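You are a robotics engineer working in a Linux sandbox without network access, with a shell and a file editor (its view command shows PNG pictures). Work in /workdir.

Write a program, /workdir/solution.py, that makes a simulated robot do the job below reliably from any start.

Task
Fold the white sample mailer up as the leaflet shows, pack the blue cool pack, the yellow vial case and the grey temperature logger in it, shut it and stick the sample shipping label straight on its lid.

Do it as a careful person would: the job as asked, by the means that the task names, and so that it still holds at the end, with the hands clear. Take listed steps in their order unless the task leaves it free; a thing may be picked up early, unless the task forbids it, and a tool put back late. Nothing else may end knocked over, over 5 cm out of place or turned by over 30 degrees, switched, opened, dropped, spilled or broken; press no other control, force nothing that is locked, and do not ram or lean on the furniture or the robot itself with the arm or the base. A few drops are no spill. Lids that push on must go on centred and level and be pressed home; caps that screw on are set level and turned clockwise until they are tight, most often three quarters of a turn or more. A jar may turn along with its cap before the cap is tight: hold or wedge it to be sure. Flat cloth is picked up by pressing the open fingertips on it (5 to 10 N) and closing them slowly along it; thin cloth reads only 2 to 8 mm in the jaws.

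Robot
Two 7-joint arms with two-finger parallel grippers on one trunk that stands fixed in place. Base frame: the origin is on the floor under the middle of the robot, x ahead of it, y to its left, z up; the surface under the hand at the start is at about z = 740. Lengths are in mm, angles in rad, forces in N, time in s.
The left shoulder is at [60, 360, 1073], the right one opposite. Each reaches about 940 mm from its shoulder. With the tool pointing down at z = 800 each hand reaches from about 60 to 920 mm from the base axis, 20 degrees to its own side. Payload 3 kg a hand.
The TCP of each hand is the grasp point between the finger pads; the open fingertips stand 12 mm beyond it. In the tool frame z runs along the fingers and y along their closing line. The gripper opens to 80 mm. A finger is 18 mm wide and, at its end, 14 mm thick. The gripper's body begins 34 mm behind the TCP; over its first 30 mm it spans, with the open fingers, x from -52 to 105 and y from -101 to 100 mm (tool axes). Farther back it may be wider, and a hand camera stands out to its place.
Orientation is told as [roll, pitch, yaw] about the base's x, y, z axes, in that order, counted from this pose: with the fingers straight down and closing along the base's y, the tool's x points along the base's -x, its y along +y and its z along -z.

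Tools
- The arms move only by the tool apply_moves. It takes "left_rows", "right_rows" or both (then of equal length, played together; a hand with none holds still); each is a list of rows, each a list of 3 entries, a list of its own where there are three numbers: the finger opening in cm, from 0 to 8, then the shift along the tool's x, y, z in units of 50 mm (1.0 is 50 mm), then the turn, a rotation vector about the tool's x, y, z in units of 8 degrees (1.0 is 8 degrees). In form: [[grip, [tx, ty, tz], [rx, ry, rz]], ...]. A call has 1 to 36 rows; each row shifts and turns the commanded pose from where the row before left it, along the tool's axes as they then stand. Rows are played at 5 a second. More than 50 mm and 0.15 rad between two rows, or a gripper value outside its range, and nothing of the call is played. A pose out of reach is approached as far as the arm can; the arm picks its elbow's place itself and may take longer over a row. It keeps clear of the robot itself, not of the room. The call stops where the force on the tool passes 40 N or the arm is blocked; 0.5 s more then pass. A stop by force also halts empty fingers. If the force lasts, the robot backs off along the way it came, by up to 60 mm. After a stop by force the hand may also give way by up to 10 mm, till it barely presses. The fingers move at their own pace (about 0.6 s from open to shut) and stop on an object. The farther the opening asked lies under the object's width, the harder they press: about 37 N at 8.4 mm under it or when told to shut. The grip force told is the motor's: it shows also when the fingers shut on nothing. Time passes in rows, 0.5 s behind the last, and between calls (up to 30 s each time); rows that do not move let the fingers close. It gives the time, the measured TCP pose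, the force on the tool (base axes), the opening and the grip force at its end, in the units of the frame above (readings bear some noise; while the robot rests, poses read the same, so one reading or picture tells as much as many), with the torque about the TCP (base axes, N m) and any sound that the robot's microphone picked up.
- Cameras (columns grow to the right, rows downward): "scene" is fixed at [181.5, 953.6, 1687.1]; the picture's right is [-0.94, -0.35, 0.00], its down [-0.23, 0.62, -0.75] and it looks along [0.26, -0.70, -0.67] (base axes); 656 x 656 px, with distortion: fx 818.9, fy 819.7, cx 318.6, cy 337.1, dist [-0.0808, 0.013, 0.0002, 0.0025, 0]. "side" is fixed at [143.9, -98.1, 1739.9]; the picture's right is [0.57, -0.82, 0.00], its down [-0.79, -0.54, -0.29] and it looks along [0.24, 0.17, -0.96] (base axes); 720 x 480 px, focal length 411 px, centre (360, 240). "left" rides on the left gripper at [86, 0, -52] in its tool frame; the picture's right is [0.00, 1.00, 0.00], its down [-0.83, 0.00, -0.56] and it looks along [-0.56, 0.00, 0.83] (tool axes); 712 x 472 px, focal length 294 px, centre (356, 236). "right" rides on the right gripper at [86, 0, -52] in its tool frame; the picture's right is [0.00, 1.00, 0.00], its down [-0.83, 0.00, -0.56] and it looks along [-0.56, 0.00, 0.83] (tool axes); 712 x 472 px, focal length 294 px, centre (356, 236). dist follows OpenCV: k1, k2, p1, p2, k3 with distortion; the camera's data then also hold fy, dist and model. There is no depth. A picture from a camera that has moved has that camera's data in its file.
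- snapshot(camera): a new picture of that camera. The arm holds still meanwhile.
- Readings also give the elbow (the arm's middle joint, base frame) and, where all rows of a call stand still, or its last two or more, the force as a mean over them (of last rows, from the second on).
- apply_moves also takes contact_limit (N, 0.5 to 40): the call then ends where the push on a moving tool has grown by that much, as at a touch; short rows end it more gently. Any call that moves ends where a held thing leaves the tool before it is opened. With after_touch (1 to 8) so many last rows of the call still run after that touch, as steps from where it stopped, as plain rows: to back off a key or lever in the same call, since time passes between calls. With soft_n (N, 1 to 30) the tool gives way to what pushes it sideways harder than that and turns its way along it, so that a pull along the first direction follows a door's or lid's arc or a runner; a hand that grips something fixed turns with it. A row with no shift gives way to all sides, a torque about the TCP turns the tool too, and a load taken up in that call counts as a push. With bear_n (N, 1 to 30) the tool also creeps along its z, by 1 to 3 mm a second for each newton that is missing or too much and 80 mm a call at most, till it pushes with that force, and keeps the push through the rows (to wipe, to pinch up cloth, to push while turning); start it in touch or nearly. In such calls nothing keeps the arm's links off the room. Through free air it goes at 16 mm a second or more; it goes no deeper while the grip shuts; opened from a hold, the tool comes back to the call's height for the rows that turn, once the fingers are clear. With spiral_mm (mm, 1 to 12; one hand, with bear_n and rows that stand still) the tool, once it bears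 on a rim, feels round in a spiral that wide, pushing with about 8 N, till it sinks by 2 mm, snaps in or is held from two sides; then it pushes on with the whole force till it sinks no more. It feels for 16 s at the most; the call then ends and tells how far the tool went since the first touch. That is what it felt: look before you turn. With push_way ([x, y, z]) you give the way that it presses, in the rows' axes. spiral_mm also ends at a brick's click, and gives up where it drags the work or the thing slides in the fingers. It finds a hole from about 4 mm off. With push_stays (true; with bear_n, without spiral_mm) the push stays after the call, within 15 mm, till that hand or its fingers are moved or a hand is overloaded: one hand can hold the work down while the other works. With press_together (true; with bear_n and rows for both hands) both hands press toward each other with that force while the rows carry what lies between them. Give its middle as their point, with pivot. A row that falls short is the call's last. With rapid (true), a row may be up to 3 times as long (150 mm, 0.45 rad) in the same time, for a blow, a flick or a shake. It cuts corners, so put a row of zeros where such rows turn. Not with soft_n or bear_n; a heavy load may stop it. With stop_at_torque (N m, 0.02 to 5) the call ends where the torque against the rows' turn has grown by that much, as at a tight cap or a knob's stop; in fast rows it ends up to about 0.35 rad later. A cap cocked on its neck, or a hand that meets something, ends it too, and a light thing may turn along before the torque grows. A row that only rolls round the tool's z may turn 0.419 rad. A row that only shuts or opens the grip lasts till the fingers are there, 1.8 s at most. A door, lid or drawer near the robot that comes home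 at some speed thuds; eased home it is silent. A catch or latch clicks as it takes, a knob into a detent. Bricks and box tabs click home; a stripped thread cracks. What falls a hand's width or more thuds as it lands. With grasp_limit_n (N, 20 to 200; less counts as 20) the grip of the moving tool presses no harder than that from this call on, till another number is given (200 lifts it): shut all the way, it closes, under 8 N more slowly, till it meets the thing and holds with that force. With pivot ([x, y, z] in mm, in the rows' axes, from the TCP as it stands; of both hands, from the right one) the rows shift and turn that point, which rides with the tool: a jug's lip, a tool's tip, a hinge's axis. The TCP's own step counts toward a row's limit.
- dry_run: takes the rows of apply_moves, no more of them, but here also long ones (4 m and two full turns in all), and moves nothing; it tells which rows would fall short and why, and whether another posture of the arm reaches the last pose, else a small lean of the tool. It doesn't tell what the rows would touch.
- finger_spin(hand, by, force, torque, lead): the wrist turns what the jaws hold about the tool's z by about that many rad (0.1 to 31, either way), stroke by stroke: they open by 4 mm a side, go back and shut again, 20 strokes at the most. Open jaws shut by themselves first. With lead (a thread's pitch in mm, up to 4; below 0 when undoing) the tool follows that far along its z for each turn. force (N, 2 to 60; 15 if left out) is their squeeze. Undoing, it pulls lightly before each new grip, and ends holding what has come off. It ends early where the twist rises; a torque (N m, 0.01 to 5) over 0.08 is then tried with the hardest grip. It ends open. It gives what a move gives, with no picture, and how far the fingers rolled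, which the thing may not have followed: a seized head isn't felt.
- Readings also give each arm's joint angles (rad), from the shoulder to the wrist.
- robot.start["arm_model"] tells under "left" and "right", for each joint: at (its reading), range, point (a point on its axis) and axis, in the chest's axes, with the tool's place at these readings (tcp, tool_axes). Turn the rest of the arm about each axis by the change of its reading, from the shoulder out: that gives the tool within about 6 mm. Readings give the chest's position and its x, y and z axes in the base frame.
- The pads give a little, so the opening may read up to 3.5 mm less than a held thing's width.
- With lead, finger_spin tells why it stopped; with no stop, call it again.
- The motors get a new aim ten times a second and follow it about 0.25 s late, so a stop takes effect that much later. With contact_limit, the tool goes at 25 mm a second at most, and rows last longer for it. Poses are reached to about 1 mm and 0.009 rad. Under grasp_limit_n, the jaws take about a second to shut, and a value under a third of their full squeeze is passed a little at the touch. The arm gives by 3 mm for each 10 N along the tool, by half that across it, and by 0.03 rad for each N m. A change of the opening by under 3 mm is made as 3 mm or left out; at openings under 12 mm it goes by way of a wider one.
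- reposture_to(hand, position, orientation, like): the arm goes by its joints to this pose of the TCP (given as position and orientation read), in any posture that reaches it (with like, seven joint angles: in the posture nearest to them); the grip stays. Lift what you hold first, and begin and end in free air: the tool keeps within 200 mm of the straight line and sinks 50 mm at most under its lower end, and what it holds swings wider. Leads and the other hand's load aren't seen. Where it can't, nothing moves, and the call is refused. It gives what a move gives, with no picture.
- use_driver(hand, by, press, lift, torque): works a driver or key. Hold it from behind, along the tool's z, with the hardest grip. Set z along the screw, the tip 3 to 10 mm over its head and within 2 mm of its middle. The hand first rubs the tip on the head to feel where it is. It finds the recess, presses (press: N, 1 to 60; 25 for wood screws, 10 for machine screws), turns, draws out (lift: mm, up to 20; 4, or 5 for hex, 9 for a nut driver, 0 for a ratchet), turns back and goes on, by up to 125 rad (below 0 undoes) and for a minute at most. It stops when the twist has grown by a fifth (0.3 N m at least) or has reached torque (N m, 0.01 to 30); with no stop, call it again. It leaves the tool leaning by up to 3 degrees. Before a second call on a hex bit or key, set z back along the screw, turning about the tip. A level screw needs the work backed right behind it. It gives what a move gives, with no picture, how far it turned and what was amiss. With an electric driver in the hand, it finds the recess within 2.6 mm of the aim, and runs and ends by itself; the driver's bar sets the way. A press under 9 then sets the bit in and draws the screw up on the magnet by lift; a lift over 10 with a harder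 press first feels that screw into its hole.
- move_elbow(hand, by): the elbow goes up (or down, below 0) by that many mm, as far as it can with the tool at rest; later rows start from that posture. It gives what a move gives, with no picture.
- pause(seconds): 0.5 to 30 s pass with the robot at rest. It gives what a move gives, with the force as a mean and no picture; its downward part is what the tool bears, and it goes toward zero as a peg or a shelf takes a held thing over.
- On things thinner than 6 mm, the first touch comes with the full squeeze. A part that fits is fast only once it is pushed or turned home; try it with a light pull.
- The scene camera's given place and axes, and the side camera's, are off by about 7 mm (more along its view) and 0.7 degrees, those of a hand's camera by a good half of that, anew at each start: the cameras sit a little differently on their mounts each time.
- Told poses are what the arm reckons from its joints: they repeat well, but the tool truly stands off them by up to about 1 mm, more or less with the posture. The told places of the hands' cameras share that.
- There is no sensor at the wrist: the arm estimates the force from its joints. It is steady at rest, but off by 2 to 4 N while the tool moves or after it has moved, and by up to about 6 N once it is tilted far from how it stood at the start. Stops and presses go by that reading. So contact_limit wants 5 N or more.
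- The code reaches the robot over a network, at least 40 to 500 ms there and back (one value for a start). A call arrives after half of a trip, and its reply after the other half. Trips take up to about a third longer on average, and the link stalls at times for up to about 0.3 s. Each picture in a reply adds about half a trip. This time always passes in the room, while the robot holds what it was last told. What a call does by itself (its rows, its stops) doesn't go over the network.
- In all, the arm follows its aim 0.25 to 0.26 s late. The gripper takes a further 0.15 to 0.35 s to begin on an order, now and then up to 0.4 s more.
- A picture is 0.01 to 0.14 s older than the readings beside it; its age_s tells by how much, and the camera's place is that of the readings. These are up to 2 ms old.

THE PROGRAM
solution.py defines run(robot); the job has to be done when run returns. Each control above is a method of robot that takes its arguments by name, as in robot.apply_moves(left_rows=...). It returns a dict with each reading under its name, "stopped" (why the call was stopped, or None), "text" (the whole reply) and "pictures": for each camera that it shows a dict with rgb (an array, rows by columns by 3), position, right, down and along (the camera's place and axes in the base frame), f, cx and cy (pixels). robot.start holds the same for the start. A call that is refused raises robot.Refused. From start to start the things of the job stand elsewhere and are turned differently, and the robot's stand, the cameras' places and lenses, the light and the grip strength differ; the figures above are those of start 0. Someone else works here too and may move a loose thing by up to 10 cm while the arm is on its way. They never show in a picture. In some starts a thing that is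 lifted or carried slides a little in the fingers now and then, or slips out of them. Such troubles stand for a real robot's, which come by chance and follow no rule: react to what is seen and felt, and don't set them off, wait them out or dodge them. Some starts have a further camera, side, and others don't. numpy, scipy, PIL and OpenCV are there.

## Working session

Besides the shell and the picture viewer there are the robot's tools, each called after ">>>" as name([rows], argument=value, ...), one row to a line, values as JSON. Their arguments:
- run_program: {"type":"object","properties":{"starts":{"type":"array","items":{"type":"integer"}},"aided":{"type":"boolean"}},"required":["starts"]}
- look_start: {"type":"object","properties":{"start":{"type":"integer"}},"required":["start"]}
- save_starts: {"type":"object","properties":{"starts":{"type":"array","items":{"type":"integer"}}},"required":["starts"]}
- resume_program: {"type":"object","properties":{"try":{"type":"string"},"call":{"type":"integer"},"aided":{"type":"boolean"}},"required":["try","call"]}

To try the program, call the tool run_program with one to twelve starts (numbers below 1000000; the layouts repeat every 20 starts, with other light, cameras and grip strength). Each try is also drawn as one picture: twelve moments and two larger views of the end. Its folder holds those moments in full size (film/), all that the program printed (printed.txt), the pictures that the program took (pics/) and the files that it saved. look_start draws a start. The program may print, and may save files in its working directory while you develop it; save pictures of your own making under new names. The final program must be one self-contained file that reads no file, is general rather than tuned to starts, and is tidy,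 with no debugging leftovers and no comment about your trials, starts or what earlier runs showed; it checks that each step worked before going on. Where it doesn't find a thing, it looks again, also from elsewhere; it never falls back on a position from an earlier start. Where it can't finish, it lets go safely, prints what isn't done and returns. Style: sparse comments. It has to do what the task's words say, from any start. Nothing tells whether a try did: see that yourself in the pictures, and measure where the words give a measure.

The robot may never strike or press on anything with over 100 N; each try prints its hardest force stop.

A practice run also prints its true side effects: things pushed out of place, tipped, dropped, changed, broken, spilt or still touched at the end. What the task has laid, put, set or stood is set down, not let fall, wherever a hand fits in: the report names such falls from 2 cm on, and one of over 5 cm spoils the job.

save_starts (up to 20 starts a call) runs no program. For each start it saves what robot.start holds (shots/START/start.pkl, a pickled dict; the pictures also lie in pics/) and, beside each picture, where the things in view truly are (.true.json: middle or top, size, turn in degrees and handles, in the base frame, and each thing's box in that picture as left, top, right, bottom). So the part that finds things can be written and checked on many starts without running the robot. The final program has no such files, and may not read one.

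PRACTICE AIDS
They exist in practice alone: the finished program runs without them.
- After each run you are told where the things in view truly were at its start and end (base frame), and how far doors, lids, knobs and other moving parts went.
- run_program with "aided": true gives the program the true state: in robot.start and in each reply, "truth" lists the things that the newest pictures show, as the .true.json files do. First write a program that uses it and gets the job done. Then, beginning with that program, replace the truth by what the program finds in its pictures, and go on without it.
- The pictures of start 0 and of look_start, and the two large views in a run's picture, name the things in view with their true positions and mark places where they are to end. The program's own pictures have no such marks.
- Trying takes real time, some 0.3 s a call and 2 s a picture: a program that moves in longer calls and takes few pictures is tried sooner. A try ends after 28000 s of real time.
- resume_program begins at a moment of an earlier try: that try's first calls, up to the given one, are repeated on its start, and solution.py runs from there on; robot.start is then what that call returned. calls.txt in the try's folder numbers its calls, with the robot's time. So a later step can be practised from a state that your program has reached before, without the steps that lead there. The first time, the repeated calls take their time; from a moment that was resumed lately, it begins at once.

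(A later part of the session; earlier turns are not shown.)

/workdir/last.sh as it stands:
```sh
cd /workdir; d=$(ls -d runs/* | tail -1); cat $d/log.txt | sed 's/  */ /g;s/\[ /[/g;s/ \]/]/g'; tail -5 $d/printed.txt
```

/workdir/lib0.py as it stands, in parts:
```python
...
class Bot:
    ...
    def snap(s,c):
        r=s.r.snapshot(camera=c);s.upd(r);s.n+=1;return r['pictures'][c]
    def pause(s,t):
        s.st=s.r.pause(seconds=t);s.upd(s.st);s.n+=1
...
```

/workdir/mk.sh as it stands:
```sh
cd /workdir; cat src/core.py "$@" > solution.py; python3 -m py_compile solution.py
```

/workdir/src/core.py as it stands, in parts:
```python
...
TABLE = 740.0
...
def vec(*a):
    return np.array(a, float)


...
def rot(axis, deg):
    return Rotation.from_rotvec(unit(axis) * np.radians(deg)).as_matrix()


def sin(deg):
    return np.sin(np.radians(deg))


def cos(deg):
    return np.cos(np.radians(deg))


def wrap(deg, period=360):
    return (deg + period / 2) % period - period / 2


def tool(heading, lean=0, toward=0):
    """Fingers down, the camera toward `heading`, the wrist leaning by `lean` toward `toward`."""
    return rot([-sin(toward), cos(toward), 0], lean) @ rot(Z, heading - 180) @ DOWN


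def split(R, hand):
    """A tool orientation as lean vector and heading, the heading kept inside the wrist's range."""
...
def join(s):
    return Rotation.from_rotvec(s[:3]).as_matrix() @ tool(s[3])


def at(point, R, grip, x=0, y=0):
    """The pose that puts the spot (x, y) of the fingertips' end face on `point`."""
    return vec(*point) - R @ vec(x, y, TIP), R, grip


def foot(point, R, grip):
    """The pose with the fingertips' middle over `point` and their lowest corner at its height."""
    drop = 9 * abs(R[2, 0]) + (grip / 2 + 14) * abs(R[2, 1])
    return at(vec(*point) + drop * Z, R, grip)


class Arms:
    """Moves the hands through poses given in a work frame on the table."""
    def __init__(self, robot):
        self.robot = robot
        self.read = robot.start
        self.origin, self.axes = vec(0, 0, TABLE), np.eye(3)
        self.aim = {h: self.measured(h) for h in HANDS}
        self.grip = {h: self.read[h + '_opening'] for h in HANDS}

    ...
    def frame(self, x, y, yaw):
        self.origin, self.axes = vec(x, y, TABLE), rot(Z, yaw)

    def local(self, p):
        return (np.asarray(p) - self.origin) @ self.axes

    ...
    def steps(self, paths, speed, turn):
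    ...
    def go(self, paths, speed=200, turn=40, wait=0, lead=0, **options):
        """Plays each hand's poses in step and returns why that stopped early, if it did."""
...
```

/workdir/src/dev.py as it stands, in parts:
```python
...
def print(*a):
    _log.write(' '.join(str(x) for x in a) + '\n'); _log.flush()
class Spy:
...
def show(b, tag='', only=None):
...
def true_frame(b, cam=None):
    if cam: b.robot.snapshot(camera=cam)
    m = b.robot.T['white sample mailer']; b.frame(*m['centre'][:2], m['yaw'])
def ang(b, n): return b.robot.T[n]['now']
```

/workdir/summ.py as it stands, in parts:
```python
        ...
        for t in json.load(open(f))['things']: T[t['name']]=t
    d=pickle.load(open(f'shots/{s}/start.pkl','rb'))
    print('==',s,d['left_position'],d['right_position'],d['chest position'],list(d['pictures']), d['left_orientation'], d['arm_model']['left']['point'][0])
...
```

View /workdir/start0/pics/000_side.png

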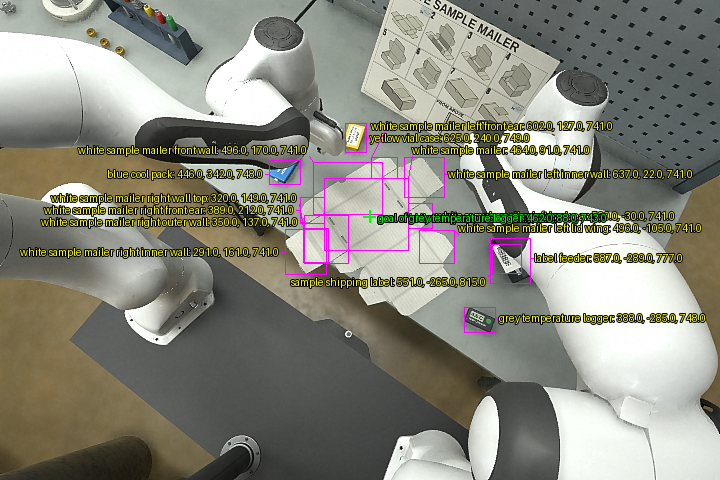

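View /workdir/runs/025_start11/film.png

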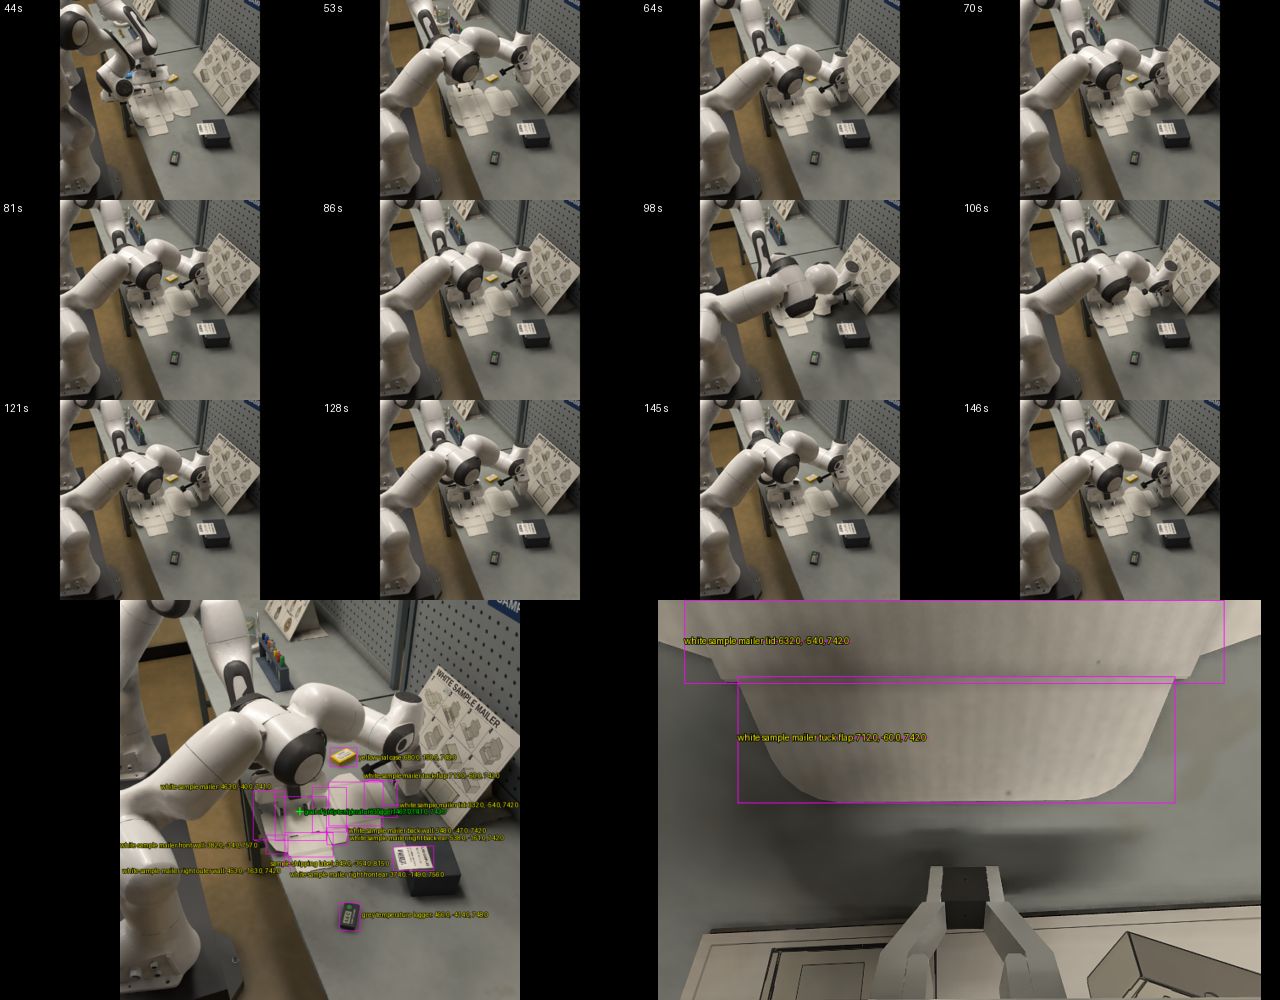

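```bash
cd /workdir; ./last.sh | cut -c1-200; ls pics | head -30; cat mont.py rect.py
```

```text
[5 t=58 hold] l[-4.8 -10. 17.] e[-0.2 0. 8.8] F[-2 -6 23] g60 | box [0. 0. 1.] y0.0 t0 fw=32
[8 t=63] l[-4.7 -10. 17.] e[-0.1 0. 8.8] F[-2 -6 23] g60 r[-0.4 284.8 12.6] e[-0.4 1.3 1.8] F[3 2 -1] g0 | box [0. 0. 1.] y0.0 t0 fw=32
[9 t=64] l[-4.7 -10. 17.] e[-0.1 0. 8.8] F[-2 -6 23] g60 r[0.1 284.5 12.7] e[0.1 4.5 3.4] F[1 10 0] g0 | box [0. 0. 1.] y0.0 t0 fw=32
[10 t=66 (9, 40, 8)] l[-4.6 -10. 17.] e[-0. -0. 8.8] F[-2 -6 23] g60 r[0.7 279. 43.6] e[0.7 1.2 1.8] F[3 -2 0] g0 | box [0. 0. 1.] y0.0 t0 fw=32
[11 t=70 3s] l[-4.6 -10. 17.] e[-0. -0. 8.8] F[-2 -6 23] g60 r[0.7 279. 43.6] e[0.7 1.2 1.8] F[3 -2 0] g0 | box [0. 0. 1.] y0.0 t0 fw=32
[12 t=71 rest] l[-4.6 -10. 17.] e[-0. -0. 8.8] F[-2 -6 23] g60 r[0.7 294.6 44.3] e[0.7 0.6 2.] F[0 1 1] g0 | box [0. 0. 1.] y0.0 t0 fw=32
[15 t=76] l[-4.6 -9.9 17.] e[-0. 0.1 8.8] F[-2 -6 23] g60 r[0.6 284.7 12.2] e[0.6 1.2 1.4] F[4 3 3] g0 | box [0. 0. 1.] y0.0 t0 fw=32
[16 t=78] l[-4.6 -10. 17.] e[-0. -0. 8.8] F[-2 -6 23] g60 r[0.8 284.2 12.3] e[0.8 4.2 3.] F[2 11 2] g0 | box [0. 0. 1.] y0.0 t0 fw=32
[17 t=81 (9, 15, 8)] l[-4.5 -10. 17.] e[0.1 -0. 8.8] F[-2 -6 23] g60 r[0.6 278.8 42.5] e[0.6 0.9 0.7] F[1 1 0] g0 | box [0. 0. 1.] y0.0 t0 fw=32
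[18 t=85 3s] l[-4.5 -10. 17.] e[0.1 -0. 8.8] F[-2 -6 23] g60 r[0.6 278.8 42.5] e[0.6 0.9 0.7] F[1 1 0] g0 | box [0. 0. 1.] y0.0 t0 fw=32
[19 t=86 rest] l[-4.5 -9.9 17.] e[0.1 0.1 8.8] F[-2 -6 23] g60 r[0.3 295.1 43.] e[0.3 1.1 0.7] F[2 -1 -1] g0 | box [0. 0. 1.] y0.0 t0 fw=32
[22 t=94] l[-4.5 -9.9 17.] e[0.1 0.1 8.8] F[-2 -5 23] g60 r[5.7 290.1 14.9] e[0.5 1.6 1.4] F[1 1 -1] g0 | box [0. 0. 1.] y0.0 t0 fw=32
[23 t=95] l[-4.4 -9.9 17.] e[0.2 0.1 8.8] F[-2 -6 23] g60 r[6. 288.7 15.] e[0.8 3.7 3.] F[0 7 1] g0 | box [0. 0. 1.] y0.0 t0 fw=32
[24 t=98 (14, 15, 8)] l[-4.3 -9.9 17.] e[0.3 0.1 8.8] F[-2 -6 23] g60 r[6.6 286. 46.3] e[1.4 3.1 1.9] F[2 5 -2] g0 | box [0. 0. 1.] y0.0 t0 bw=5 fw=32 l=5
[25 t=102 3s] l[-4.3 -9.9 17.] e[0.3 0.1 8.8] F[-2 -6 23] g60 r[6.6 286. 46.3] e[1.4 3.1 1.9] F[2 5 -2] g0 | box [0. 0. 1.] y0.0 t0 bw=5 fw=32 l=5
[26 t=103 rest] l[-4.3 -9.9 17.] e[0.3 0.1 8.8] F[-2 -6 23] g60 r[6.3 299.9 46.5] e[1.1 0.9 1.5] F[3 0 1] g0 | box [0. 0. 1.] y0.0 t0 fw=32
[29 t=110] l[-4.3 -9.8 17.] e[0.3 0.2 8.8] F[-3 -6 24] g60 r[4.8 284.7 16.4] e[0.5 1.2 1.6] F[2 2 0] g0 | box [0. 0. 1.] y0.0 t0 fw=32
[30 t=112] l[-4.3 -9.8 17.] e[0.3 0.2 8.8] F[-2 -6 23] g60 r[4.8 284.2 16.4] e[0.6 4.2 3.1] F[0 9 1] g0 | box [0. 0. 1.] y0.0 t0 fw=32
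[31 t=115 (9, 15, 8)] l[-4.3 -9.9 17.] e[0.3 0.1 8.8] F[-2 -6 23] g60 r[5.3 281.3 47.6] e[1.1 3.4 1.8] F[2 4 0] g0 | box [0. 0. 1.] y0.0 t0 bw=5 fw=32 l=5
[32 t=118 3s] l[-4.3 -9.9 17.] e[0.3 0.1 8.8] F[-2 -6 23] g60 r[5.3 281.3 47.6] e[1.1 3.4 1.8] F[2 4 0] g0 | box [0. 0. 1.] y0.0 t0 bw=5 fw=32 l=5
[33 t=119 rest] l[-4.3 -9.9 17.] e[0.3 0.1 8.8] F[-2 -5 23] g60 r[4.7 295.4 47.3] e[0.5 1.4 1.] F[3 -1 1] g0 | box [0. 0. 1.] y0.0 t0 fw=32
[36 t=124] l[-4.2 -9.8 17.] e[0.4 0.2 8.8] F[-2 -5 23] g60 r[0.6 286.1 12.4] e[0.6 2.6 1.6] F[3 4 1] g0 | box [0. 0. 1.] y0.0 t0 fw=32
[37 t=126] l[-4.2 -9.9 17.] e[0.4 0.1 8.8] F[-2 -6 23] g60 r[0.7 284.6 12.4] e[0.7 4.6 3.1] F[0 13 1] g0 | box [0. 0. 1.] y0.0 t0 fw=32
[38 t=128 (9, 60, 14)] l[-4.2 -9.9 17.] e[0.4 0.1 8.8] F[-2 -5 23] g60 r[1. 275.1 65.2] e[1. 1.6 0.9] F[2 2 -1] g0 | box [0. 0. 1.] y0.0 t0 fw=32 tf=1
[39 t=131 3s] l[-4.2 -9.9 17.] e[0.4 0.1 8.8] F[-2 -5 23] g60 r[1. 275.1 65.2] e[1. 1.6 0.9] F[2 2 -1] g0 | box [0. 0. 1.] y0.0 t0 fw=32 tf=1
[40 t=132 rest] l[-4.1 -9.9 17.] e[0.5 0.1 8.8] F[-2 -6 23] g60 r[0.2 294.8 43.4] e[0.2 0.8 1.1] F[4 1 2] g0 | box [0. 0. 1.] y0.0 t0 fw=32 tf=1
[43 t=137] l[-4.1 -9.8 17.] e[0.5 0.2 8.8] F[-2 -5 23] g60 r[0.3 285.4 12.3] e[0.3 1.9 1.5] F[3 4 0] g0 | box [1. 0.1 1.] y0.0 t0 fw=32 tf=1
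[44 t=139] l[-4.1 -9.8 17.] e[0.5 0.2 8.8] F[-2 -6 23] g60 r[0.4 284.6 12.4] e[0.4 4.6 3.1] F[1 12 -1] g0 | box [1. 0.1 1.] y0.0 t0 fw=32 tf=1
[45 t=141 (9, 60, 20)] l[-4.2 -10.1 17.] e[0.4 -0.1 8.8] F[-3 -6 23] g60 r[0.8 267.6 87.2] e[0.8 0.8 1.] F[0 1 -1] g0 | box [0. 0. 1.] y0.0 t0 fw=32 tf=1
[46 t=145 3s] l[-4.2 -10.1 17.] e[0.4 -0.1 8.8] F[-3 -6 23] g60 r[0.8 267.6 87.2] e[0.8 0.8 1.] F[0 1 -1] g0 | box [0. 0. 1.] y0.0 t0 fw=32 tf=1
[47 t=146 rest] l[-4.2 -10.1 17.] e[0.4 -0.1 8.8] F[-2 -6 23] g60 r[0.8 294.6 43.4] e[0.8 0.6 1.1] F[2 2 0] g0 | box [0. 0. 1.] y0.0 t0 fw=32 tf=1
import sys,cv2,numpy as np
def mont(files,out,cols=2,scale=1.0,labels=None):
    ims=[cv2.imread(f) if isinstance(f,str) else f for f in files]
    ims=[cv2.resize(i,None,fx=scale,fy=scale,interpolation=cv2.INTER_AREA if scale<1 else cv2.INTER_CUBIC) for i in ims]
    h=max(i.shape[0] for i in ims);w=max(i.shape[1] for i in ims)
    rows=(len(ims)+cols-1)//cols
    M=np.zeros((rows*h,cols*w,3),np.uint8)
    for k,i in enumerate(ims):
        y,x=k//cols*h,k%cols*w
        M[y:y+i.shape[0],x:x+i.shape[1]]=i
        l=labels[k] if labels else (files[k][-28:] if isinstance(files[k],str) else str(k))
        cv2.putText(M,l,(x+3,y+14),0,0.45,(0,255,255),1)
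    cv2.imwrite(out,M)
if __name__=='__main__':
    mont(sys.argv[4:],sys.argv[1],int(sys.argv[2]),float(sys.argv[3]))
import json,numpy as np,cv2,sys
def rect(f,c,yaw,z,s=3,U=(-240,240),V=(-140,290)):
    cam=json.load(open(f.replace('.png','.json')));im=cv2.imread(f)
    u,v=np.meshgrid(np.arange(U[0],U[1],1/s),np.arange(V[1],V[0],-1/s))
    a=np.radians(yaw)
    P=np.stack([c[0]+u*np.cos(a)-v*np.sin(a),c[1]+u*np.sin(a)+v*np.cos(a),0*u+z],-1)-cam['position']
    d=P@cam['along'];x=cam['cx']+cam['f']*(P@cam['right'])/d;y=cam['cy']+cam['f']*(P@cam['down'])/d
    o=cv2.remap(im,(x-.5).astype('f4'),(y-.5).astype('f4'),cv2.INTER_CUBIC)
    for k in range(U[0],U[1],20):
        cv2.line(o,((k-U[0])*s,0),((k-U[0])*s,8),(0,0,255));cv2.putText(o,str(k),((k-U[0])*s-10,20),0,0.35,(0,0,255))
    for k in range(V[0],V[1],20):
        cv2.line(o,(0,(V[1]-k)*s),(8,(V[1]-k)*s),(0,0,255));cv2.putText(o,str(k),(10,(V[1]-k)*s+4),0,0.35,(0,0,255))
    return o
if __name__=='__main__':
    cv2.imwrite('v/a.png',rect('runs/003_start7/pics/015_left.png',[423,-65],-64.6,743,s=3,U=(-220,220),V=(-120,290)))
```

```bash
cd /workdir; cat shots/11/pics/000_scene.json; cat > top.py <<'E'
import json,numpy as np,cv2,pickle,os
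from lay import truth
def proj(cam,P):
    P=P-np.array(cam['position']);d=P@cam['along'];x=(P@cam['right'])/d;y=(P@cam['down'])/d
    if 'dist' in cam:
        k1,k2,p1,p2,k3=cam['dist'];r=x*x+y*y;s=1+k1*r+k2*r*r+k3*r**3
        x,y=x*s+2*p1*x*y+p2*(r+2*x*x),y*s+p1*(r+2*y*y)+2*p2*x*y
    return np.where(d>1,cam['cx']+cam['f']*x,-9),cam['cy']+cam.get('fy',cam['f'])*y
tiles=[]
for s in range(20):
    S=pickle.load(open(f'shots/{s}/start.pkl','rb'))
    k=3.4;yy,xx=np.meshgrid(np.arange(650,-650,-k),np.arange(1150,130,-k));P=np.stack([xx,yy,0*xx+740],-1)
    out=np.zeros(xx.shape+(3,),np.uint8)
    for n in ('scene','side','left','right'):
        if n not in S['pictures']: continue
        c=S['pictures'][n];x,y=proj(c,P);h,w=c['rgb'].shape[:2]
        m=(x>0)&(x<w-1)&(y>0)&(y<(h-1 if n in('scene','side') else h*0.62))
        o=cv2.remap(c['rgb'][...,::-1].copy(),x.astype('f4'),y.astype('f4'),cv2.INTER_LINEAR);out[m]=o[m]
    for x in range(200,1100,100): cv2.line(out,(0,int((1150-x)/k)),(12,int((1150-x)/k)),(0,0,255));cv2.putText(out,str(x//100),(14,int((1150-x)/k)+4),0,0.35,(0,0,255))
    cv2.putText(out,str(s),(340,20),0,0.6,(0,255,255),2);tiles.append(out)
cv2.imwrite('v/a.png',np.vstack([np.hstack(tiles[i*4:i*4+4]) for i in range(5)]))
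E
python3 top.py
```

```text
{"position": [165.9, -1021.7, 1692.9], "right": [0.9442, -0.3293, 0.0], "down": [-0.2213, -0.6345, -0.7405], "along": [0.2439, 0.6992, -0.672], "f": 818.9, "cx": 318.6, "cy": 337.1, "fy": 819.7, "dist": [-0.0808, 0.013, 0.0002, 0.0025, 0], "model": "radial", "age_s": 0.034}
```

View /workdir/v/a.png

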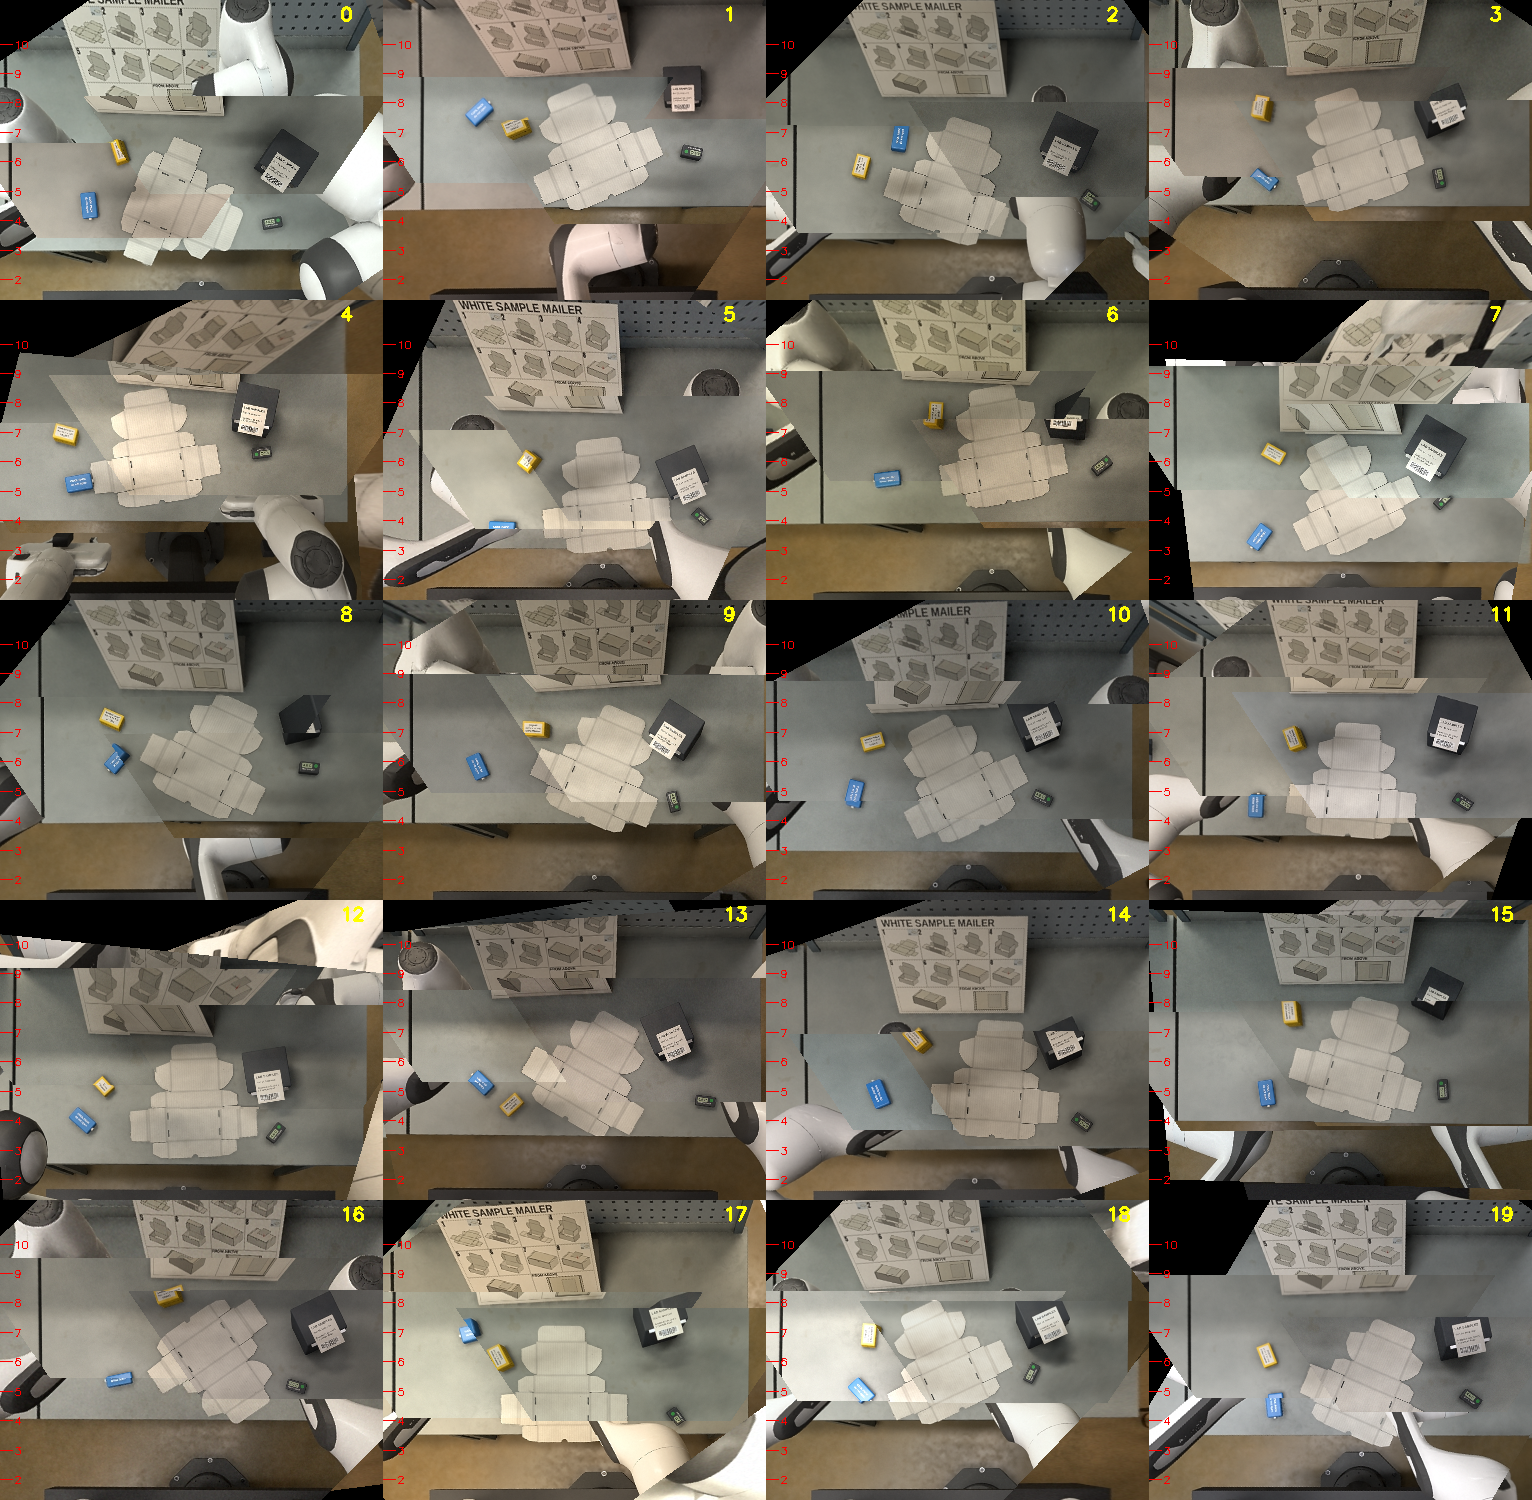

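```bash
cd /workdir; cat > g1.py <<'E'

def dry(b,h,path):
    s=b.steps({h:path},700,120)[h];p,R=b.aim[h];rows=[]
    for q,Q,g in s:
        rows.append([g/10,list(R.T@(q-p)/50),list(Rotation.from_matrix(R.T@Q).as_rotvec()/np.radians(8))]);p,R=q,Q
    t=b.robot.r.dry_run(**{h+'_rows':rows})['text']
    return len(rows),' '.join(t.split())[:260]
def run(robot):
    b=Arms(Spy(robot))
    for x,y in ((335,0),(335,-80),(335,80),(400,0),(530,0)):
        b.frame(x,y,-90)
        for lean,u in ((45,45),(35,45)):
            R=tool(90,lean,-90)
            print(x,y,lean,dry(b,'right',[at((150,0,220),tool(90),0),at((u,-125,120),R,0),at((u,-105,-12),R,0),at((u,-85,30),R,0),at((u,-27,33),R,0)]))
        print(' hold',dry(b,'left',[at((-10,15,150),tool(90,22,90),80),at((-10,15,3),tool(90,22,90),80)]))
E
./mk.sh src/dev.py g1.py
```

```text
(no output)
```

>>> run_program(starts=[12], aided=true)

```text
start 12: the program ran to its end; ended at 6 s after 15 calls; force stops 0; side effects: none; picture: runs/026_start12/film.png
truly, at the start (base frame, mm): white sample mailer middle [388.0, -9.0, 741.0], turned -87.0 degrees; blue cool pack middle [393.0, 365.0, 748.0], turned -131.0 degrees; white sample mailer inside top [392.0, -9.0, 743.0], turned -87.0 degrees; yellow vial case middle [517.0, 300.0, 749.0], turned 43.0 degrees; grey temperature logger middle [356.0, -286.0, 748.0], turned -38.0 degrees; sample shipping label middle [507.0, -257.0, 815.0], turned -81.0 degrees; label feeder middle [549.0, -250.0, 777.0], turned -81.0 degrees; mailer leaflet middle [791.0, 142.0, 873.0], turned -92.0 degrees; white sample mailer right lid wing middle [563.0, -104.0, 741.0], turned to 0.0 degrees (shut 90.0, open 0.0); white sample mailer right back ear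 middle [478.0, -120.0, 741.0], turned to 0.0 degrees (shut 90.0, open 0.0); white sample mailer right inner wall middle [397.0, -195.0, 741.0], turned to 0.0 degrees (shut 90.0, open 0.0); white sample mailer right wall top middle [395.0, -164.0, 741.0], turned to 0.0 degrees (shut 90.0, open 0.0); white sample mailer right outer wall middle [394.0, -131.0, 741.0], turned to -0.0 degrees (shut 90.0, open 0.0); white sample mailer left lid wing middle [553.0, 102.0, 741.0], turned to 0.0 degrees (shut 90.0, open 0.0); white sample mailer lid middle [557.0, -1.0, 741.0], turned to -0.0 degrees (shut 90.0, open 0.0); white sample mailer left back ear middle [466.0, 110.0, 741.0], turned to 0.0 degrees (shut 90.0, open 0.0)
truly, at the end (base frame, mm): white sample mailer middle [388.0, -9.0, 741.0], turned -87.0 degrees; blue cool pack middle [393.0, 365.0, 748.0], turned -131.0 degrees; white sample mailer inside top [392.0, -9.0, 743.0], turned -87.0 degrees; yellow vial case middle [517.0, 300.0, 749.0], turned 43.0 degrees; grey temperature logger middle [356.0, -286.0, 748.0], turned -38.0 degrees; sample shipping label middle [507.0, -257.0, 815.0], turned -81.0 degrees; label feeder middle [549.0, -250.0, 777.0], turned -81.0 degrees; mailer leaflet middle [791.0, 142.0, 873.0], turned -92.0 degrees; white sample mailer right lid wing middle [563.0, -104.0, 741.0], turned to 0.0 degrees (shut 90.0, open 0.0); white sample mailer right back ear middle [478.0, -120.0, 741.0], turned to 0.0 degrees (shut 90.0, open 0.0); white sample mailer right inner wall middle [397.0, -195.0, 741.0], turned to 0.0 degrees (shut 90.0, open 0.0); white sample mailer right wall top middle [395.0, -164.0, 741.0], turned to 0.0 degrees (shut 90.0, open 0.0); white sample mailer right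 outer wall middle [394.0, -131.0, 741.0], turned to -0.0 degrees (shut 90.0, open 0.0); white sample mailer left lid wing middle [553.0, 102.0, 741.0], turned to 0.0 degrees (shut 90.0, open 0.0); white sample mailer lid middle [557.0, -1.0, 741.0], turned to -0.0 degrees (shut 90.0, open 0.0); white sample mailer left back ear middle [466.0, 110.0, 741.0], turned to 0.0 degrees (shut 90.0, open 0.0)
truly, parts that move: white sample mailer right lid wing turns from 90 (shut) to 0 (open) degrees: 0 at the start, 0 to 0 on the way, 0 at the end; white sample mailer right back ear turns from 90 (shut) to 0 (open) degrees: 0 at the start, 0 to 0 on the way, 0 at the end; white sample mailer right inner wall turns from 90 (shut) to 0 (open) degrees: 0 at the start, 0 to 0 on the way, 0 at the end; white sample mailer right wall top turns from 90 (shut) to 0 (open) degrees: 0 at the start, 0 to 0 on the way, 0 at the end; white sample mailer right outer wall turns from 90 (shut) to 0 (open) degrees: -0 at the start, -0 to -0 on the way, -0 at the end; white sample mailer left lid wing turns from 90 (shut) to 0 (open) degrees: 0 at the start, 0 to 0 on the way, 0 at the end; white sample mailer lid turns from 90 (shut) to 0 (open) degrees: -0 at the start, -0 to -0 on the way, -0 at the end; white sample mailer left back ear turns from 90 (shut) to 0 (open) degrees: 0 at the start, 0 to 0 on the way, 0 at the end
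```

```bash
cd /workdir; ./last.sh
```

```text
335 0 45 (13, "right hand would fall short: row 11 (row 11: the arm would meet the robot's body; short by 14.0 mm and 0.0 rad; another posture of the arm reaches the last pose)")
335 0 35 (13, 'every row is in reach')
 hold (11, 'every row is in reach')
335 -80 45 (13, "right hand would fall short: row 9, 10, 11, 12, 13 (row 9: the arm would meet the robot's body; short by 54.0 mm and 0.227 rad; another posture of the arm reaches the last pose)")
335 -80 35 (13, 'right hand would fall short: row 9, 10, 11, 12, 13 (row 9: joint 2, 4 at its end (1 is at the shoulder); short by 32.0 mm and 0.105 rad; another posture of the arm reaches the last pose)')
 hold (11, 'every row is in reach')
335 80 45 (13, "right hand would fall short: row 11 (row 11: the arm would meet the robot's body; short by 14.0 mm and 0.0 rad; another posture of the arm reaches the last pose)")
335 80 35 (13, 'every row is in reach')
 hold (11, 'every row is in reach')
400 0 45 (13, 'every row is in reach')
400 0 35 (13, 'every row is in reach')
 hold (11, 'every row is in reach')
530 0 45 (13, 'every row is in reach')
530 0 35 (13, 'every row is in reach')
 hold (11, 'every row is in reach')
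```

```bash
cd /workdir; cat > src/fold.py <<'E'


SIDE = {'right': 1, 'left': -1}
OTHER = {'right': 'left', 'left': 'right'}
HINGE_V, HINGE_U, EAR_U, CARD = 56.5, 93.3, 90.5, 1.5


def sided(hand, heading, lean=0, toward=0):
    """A tool orientation told for the right hand, mirrored for the left."""
    return tool(heading, lean, toward) if hand == 'right' else tool(180 - heading, lean, 180 - toward)


def against(point, normal, R, grip=0, finger=None, overlap=0):
    """The pose in which the fingertips, or the one farthest along `finger`, touch a panel's face at `point`."""
    n = R.T @ normal
    half, y = (grip / 2 + 14, 0) if finger is None else (7, np.sign(R[:, 1] @ finger) * (grip / 2 + 7))
    return at(point + normal * (CARD + 9 * abs(n[0]) + half * abs(n[1]) + overlap * max(0, n[2])), R, grip, y=y)


def turned(pose, pivot, axis, deg, shift=(0, 0, 0)):
    Q = rot(axis, deg)
    return pivot + Q @ (pose[0] - pivot) + shift, Q @ pose[1], pose[2]


def raised(pose, by, grip=None):
    return pose[0] + by * Z, pose[1], pose[2] if grip is None else grip


def span(a, b, step):
    return np.linspace(a, b, int(np.ceil(abs(b - a) / step)) + 1)


def hold(b, h, q, R, g, n=22):
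    b.go({h: foot((*q, 8), R, g)})
    b.go({h: foot((*q, 2), R, g)}, 6)
    b.go({h: foot((*q, 3 - n / 2.3), R, g)}, 10); show(b, 'hold')


def unhold(b, h, rise=100):
    b.go({h: b.pose(h, (0, 0, 14))}, 20)
    b.go({h: b.pose(h, (0, 0, rise - 14))})


def park(b, h, R=None):
    return at((SIDE[h] * 270, 10, 230), sided(h, -90) if R is None else R, b.grip[h])


def slide(b, x, y, yaw):
    R = tool(-90)
    tips = lambda out, z: {h: at((s * (156.5 + out), -s * (67 + out), z), R, 0) for h, s in SIDE.items()}
    b.go(tips(6, 130)); true_frame(b, 'left')
    b.go(tips(6, 6)); b.go(tips(6, -2.5), 6); show(b)
    b.go(tips(0, -1.5), 10); show(b)
    shift = b.local((x, y, TABLE)); turn = wrap(yaw - b.yaw)
    b.go({h: [turned(p, 0 * Z, Z, turn * t, shift * t) for t in span(0, 1, 0.2)[1:]] for h, p in tips(0, -1.5).items()}, 40, 12); show(b)
    b.frame(x, y, yaw)
    b.go(tips(5, 0), 20); b.go(tips(5, 150)); true_frame(b, 'left'); print(b.origin, b.yaw)


def fold_front(b):
    H, R = tool(90, 22, 90), tool(90, 42, -90)
    P = lambda a: against(vec(44, -HINGE_V - 36 * cos(a), CARD + 36 * sin(a)), vec(0, -sin(a), -cos(a)), R, overlap=22)
    low = lambda v, z: at((44, v, z), R, 0, x=9)
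    b.go({'left': at((-10, 15, 130), H, 80), 'right': at((190, 0, 200), tool(90), 0)}); true_frame(b, 'left')
    hold(b, 'left', (-10, 15), H, 80)
    b.go({'right': [low(-115, 110), low(-120, 10), low(-112, -28), low(-95, -28)]}, 120); show(b)
    for A in ((0, 10, 20), (30, 45, 60), (75, 90, 105), (120, 128), (133,)):
        b.go({'right': [P(a) for a in A]}, 30); show(b, A[-1])
    b.robot.pause(seconds=9); show(b)
    b.go({'right': [P(a) for a in (115, 95, 70)] + [low(-105, 110)]}, 60); show(b, 'rest')
    unhold(b, 'left', 30)


def pinch_pose(h, wall, grip, u=52):
    pose = vec(SIDE[h] * u, -HINGE_V, 46), sided(h, 0, 15, 0), grip
    return turned(pose, vec(0, -HINGE_V, CARD), X, 90 - wall)


def pinch(b, h, wall=80):
    b.go({h: raised(pinch_pose(h, wall, 40), 90)}); true_frame(b, h)
    wall = ang(b, 'front wall')
    b.go({h: pinch_pose(h, wall, 40)}, 100)
    b.go({h: pinch_pose(h, wall, 0)}, wait=3, grasp_limit_n=25); show(b, 'pinch')
    return wall


def let_go(b, h, wall=80):
    b.go({h: pinch_pose(h, wall, 0)}, 20, 15)
    b.go({h: pinch_pose(h, wall, 30)}, wait=3)
    b.go({h: raised(pinch_pose(h, wall, 30), 100)}); show(b, 'free')


def lift_back(b):
    H = tool(90, 22, 90)
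    b.go({'left': foot((-68, 86, 40), H, 0), 'right': at((150, -40, 190), tool(0), 40)})
    wall = pinch(b, 'right')
    hold(b, 'left', (-68, 86), H, 0, 14)
    P = lambda t: turned(pinch_pose('right', wall + 0.7 * t, 0), 0 * Z, X, 0, 113 * vec(0, 1 - cos(t), sin(t)))
    for A in ((10, 20), (30, 40), (50, 58)):
        b.go({'right': [P(t) for t in A]}, 50); show(b, A[-1])
    b.robot.pause(seconds=5)
    b.go({'right': [P(t) for t in (45, 30)]}, 50); show(b)
    b.go({'left': [b.pose('left', (0, 0, 20)), b.pose('left', (-60, 10, 60)), b.pose('left', (-190, -20, 130))]}, 100); show(b)
    b.go({'right': [P(t) for t in (20, 10, 0)]}, 50); show(b)
    let_go(b, 'right', wall)


def fold_back(b):
    H = tool(0, 20, 0)
    def P(a, out=0):
        lean = np.interp(a, (30, 80), (55, 70))
        r = np.interp(a, (30, 90), (112, 118))
        u = np.interp(a, (30, 80), (113, 102))
        return against(vec(-u - out, HINGE_V + r * cos(a), CARD + r * sin(a)), vec(0, sin(a), -cos(a)), tool(0, lean, 180), overlap=(131 - u) / sin(lean))
    b.go({'right': foot((178, 0, 110), H, 76), 'left': at((-260, 60, 220), tool(-90), 0)}); true_frame(b, 'right')
    hold(b, 'right', (178, 0), H, 76)
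    a0 = ang(b, 'back wall') - 5
    b.go({'left': [raised(P(a0, 50), 110), P(a0, 35), P(a0)]}, 150, 60); show(b)
    for A in ((a0 + 10, 50), (65, 80), (95, 110), (120, 128), (133,)):
        b.go({'left': [P(a) for a in A]}, 50); show(b, A[-1])
    b.robot.pause(seconds=9); show(b)
    b.go({'left': [P(a) for a in (115, 95, 80, 68)] + [P(68, 50)]}, 80); show(b, 'rest')
    b.go({'left': at((-250, 20, 200), tool(-90), 40)})
    unhold(b, 'right', 140)


def upright(b, h, wall):
    b.go({h: [pinch_pose(h, 90, 0), raised(pinch_pose(h, 90, 0), -4)]}, 10, 15); show(b, 'upright')


def fold_ears(b, h):
    s, g = SIDE[h], OTHER[h]
    wall = pinch(b, g); upright(b, g, wall)
    def B(a, out=0):
        turn = np.clip(a, 0, 90)
        R = sided(h, -turn, np.interp(a, (35, 90), (35, 20)), -turn)
        d, n = vec(s * cos(a), -sin(a), 0), vec(s * sin(a), cos(a), 0)
        r = np.interp(a, (40, 90), (42, 38))
        return against(vec(s * EAR_U, HINGE_V + 6, 33) + (r + out) * d, n, R, 80, finger=-(vec(s * sin(turn), cos(turn), 0)))
    b.go({h: [raised(B(-15, 70), 110), B(-15, 35), B(-15)]}, 120, 60); show(b)
    for A in ((0, 15, 30), (45, 60), (75, 90), (105, 120), (135, 150)):
        b.go({h: [B(a) for a in A]}, 40); show(b, A[-1])
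    b.robot.pause(seconds=9); show(b)
    b.go({h: [B(a) for a in (130, 110, 90)] + [raised(B(80), 10), raised(B(80, 30), 60)]}, 60); show(b, 'rest')
    R = sided(h, 0, 15, 0)
    def F(a):
        d, n = vec(s * cos(a), sin(a), 0), vec(s * sin(a), -cos(a), 0)
        return against(vec(s * EAR_U, -HINGE_V, 28) + 37 * d, n, R, 80, finger=Y)
    b.go({h: [raised(F(-15), 70), F(-15)]}, 120, 60); show(b)
    for A in ((0, 15, 30), (45, 60, 75, 90), (105, 120, 135, 145)):
        b.go({h: [F(a) for a in A]}, 40); show(b, A[-1])
    b.robot.pause(seconds=9); show(b)
    b.go({h: [F(a) for a in (125, 105, 85, 65)] + [raised(F(65), 110)]}, 80); show(b, 'rest')
    return wall


def roll_side(b, h):
    s, g = SIDE[h], OTHER[h]
    grasp = pinch_pose(g, 90, 0)
    b.go({h: at((s * 380, -20, 260), tool(-90), 80)})
    T = lambda a: turned(grasp, vec(s * HINGE_U, 0, CARD), s * Y, a, (-s * 0.8 * a, 0, min(a, 2)))
    for A in ((0, 10, 20), (30, 40), (50, 60)):
        b.go({g: [T(a) for a in A]}, 60, 25); show(b, A[-1])
    b.robot.pause(seconds=4)
    b.go({g: [T(a) for a in (45, 30, 15, 0)]}, 60, 25); show(b)
    b.go({g: raised(grasp, -4)}, 10); show(b)
    R = tool(-90)
    def U(a, out=0):
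        return at((s * (HINGE_U + 121 * cos(a) + 8.5 + out), -8, 121 * sin(a) - 12), R, 80, y=-47 * np.sign(R[0, 1]) * s)
    def V(a):
        root = vec(s * (HINGE_U - 6.9 * sin(a / 2)), -8, 59.5 + 6.9 * cos(a / 2))
        return against(root + 40 * vec(-s * sin(a), 0, cos(a)), vec(s * cos(a), 0, sin(a)), R, 80, finger=-s * X)
    a0 = ang(b, h + ' outer wall')
    b.go({h: [raised(U(a0, 8), 90), U(a0, 8)]}); show(b)
    for A in ((a0, 45, 60), (75, 90)):
        b.go({h: [U(a) for a in A]}, 50); show(b, A[-1])
    for A in ((0, 15, 30), (45, 60, 75, 90), (105, 120), (135, 145)):
        b.go({h: [V(a) for a in A]}, 40); show(b, A[-1])
    z = b.pose(h)[0][2]
    S = lambda gap: (vec(s * (95.3 - gap / 2), -8, z), R, gap)
    inner = s * b.pose(h)[0][0] - 40
    b.go({h: [(vec(s * (inner + k / 2), -8, z), R, k) for k in span(80, 95.3 - inner, 5)]}, 12); show(b, 'straddle')
    for gap in (26, 20, 15, 10):
        b.go({h: S(gap)}, 10, wait=3, grasp_limit_n=25); show(b, gap)
    b.go({h: (S(10)[0], R, 30)}, wait=3); show(b, 'open')
    b.go({h: b.pose(h, (0, 0, 120))}); true_frame(b, h); show(b)
E
sed -i 's/self.origin, self.axes = vec(x, y, TABLE), rot(Z, yaw)/self.origin, self.axes, self.yaw = vec(x, y, TABLE), rot(Z, yaw), yaw/; s/        self.origin, self.axes = vec(0, 0, TABLE), np.eye(3)/        self.frame(0, 0, 0)/' src/core.py
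cat > r.py <<'E'
def run(robot):
    b=Arms(Spy(robot));true_frame(b)
    slide(b,432,20,-90);fold_front(b);lift_back(b)
E
./mk.sh src/dev.py src/fold.py r.py
```

```text
(no output)
```

>>> run_program(starts=[11], aided=true)

```text
start 11: the program ran to its end; ended at 79 s after 42 calls; force stops 3, the hardest at 41 N; side effects: none; picture: runs/027_start11/film.png
truly, at the start (base frame, mm): white sample mailer middle [461.0, -40.0, 741.0], turned -95.0 degrees; blue cool pack middle [453.0, 276.0, 748.0], turned -2.0 degrees; white sample mailer inside top [465.0, -40.0, 743.0], turned -95.0 degrees; yellow vial case middle [680.0, 150.0, 749.0], turned -160.0 degrees; grey temperature logger middle [466.0, -414.0, 748.0], turned 57.0 degrees; sample shipping label middle [649.0, -354.0, 815.0], turned -106.0 degrees; white sample mailer left back ear middle [553.0, 68.0, 741.0], turned to 0.0 degrees (shut 90.0, open 0.0); white sample mailer left lid wing middle [639.0, 50.0, 741.0], turned to 0.0 degrees (shut 90.0, open 0.0); white sample mailer left inner wall middle [475.0, 146.0, 741.0], turned to 0.0 degrees (shut 90.0, open 0.0); white sample mailer left wall top middle [473.0, 115.0, 741.0], turned to 0.0 degrees (shut 90.0, open 0.0); white sample mailer left outer wall middle [470.0, 82.0, 741.0], turned to -0.0 degrees (shut 90.0, open 0.0); label feeder middle [690.0, -366.0, 777.0], turned -106.0 degrees; white sample mailer right inner wall middle [446.0, -226.0, 741.0], turned to 0.0 degrees (shut 90.0, open 0.0); white sample mailer right wall top middle [448.0, -194.0, 741.0], turned to 0.0 degrees (shut 90.0, open 0.0); white sample mailer right back ear middle [535.0, -161.0, 741.0], turned to 0.0 degrees (shut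 90.0, open 0.0); white sample mailer lid middle [630.0, -53.0, 741.0], turned to -0.0 degrees (shut 90.0, open 0.0)
truly, at the end (base frame, mm): white sample mailer middle [440.0, 13.0, 742.0], turned -92.0 degrees; blue cool pack middle [453.0, 276.0, 748.0], turned -2.0 degrees; white sample mailer inside top [444.0, 13.0, 743.0], turned -92.0 degrees; yellow vial case middle [680.0, 150.0, 749.0], turned -160.0 degrees; grey temperature logger middle [466.0, -414.0, 748.0], turned 57.0 degrees; sample shipping label middle [649.0, -354.0, 815.0], turned -106.0 degrees; white sample mailer front wall middle [355.0, 15.0, 742.0], turned to -0.5 degrees (shut 90.0, open 0.0); white sample mailer right front ear middle [353.0, -100.0, 742.0], turned to 1.4 degrees (shut 90.0, open 0.0); white sample mailer right outer wall middle [437.0, -110.0, 742.0], turned to 0.0 degrees (shut 90.0, open 0.0); white sample mailer left inner wall middle [445.0, 199.0, 742.0], turned to 0.1 degrees (shut 90.0, open 0.0); white sample mailer right wall top middle [436.0, -142.0, 742.0], turned to -0.0 degrees (shut 90.0, open 0.0); white sample mailer left wall top middle [445.0, 168.0, 742.0], turned to 0.2 degrees (shut 90.0, open 0.0); white sample mailer left front ear middle [359.0, 130.0, 742.0], turned to 0.1 degrees (shut 90.0, open 0.0); white sample mailer right inner wall middle [435.0, -174.0, 742.0], turned to -0.0 degrees (shut 90.0, open 0.0); white sample mailer left back ear middle [528.0, 125.0, 742.0], turned to 0.1 degrees (shut 90.0, open 0.0); white sample mailer left outer wall middle [444.0, 135.0, 742.0], turned to 0.2 degrees (shut 90.0, open 0.0)
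truly, parts that move: white sample mailer left back ear turns from 90 (shut) to 0 (open) degrees: 0 at the start, 0 to 0.1 on the way, 0.1 at the end; white sample mailer left lid wing turns from 90 (shut) to 0 (open) degrees: 0 at the start, 0 to 0 on the way, -0 at the end; white sample mailer left inner wall turns from 90 (shut) to 0 (open) degrees: 0 at the start, 0 to 0.1 on the way, 0.1 at the end; white sample mailer left wall top turns from 90 (shut) to 0 (open) degrees: 0 at the start, 0 to 0.2 on the way, 0.2 at the end; white sample mailer left outer wall turns from 90 (shut) to 0 (open) degrees: -0 at the start, -0 to 0.2 on the way, 0.2 at the end; white sample mailer right inner wall turns from 90 (shut) to 0 (open) degrees: 0 at the start, 0 to 0 on the way, -0 at the end; white sample mailer right wall top turns from 90 (shut) to 0 (open) degrees: 0 at the start, 0 to 0 on the way, -0 at the end; white sample mailer right back ear turns from 90 (shut) to 0 (open) degrees: 0 at the start, 0 to 0 on the way, 0 at the end
```

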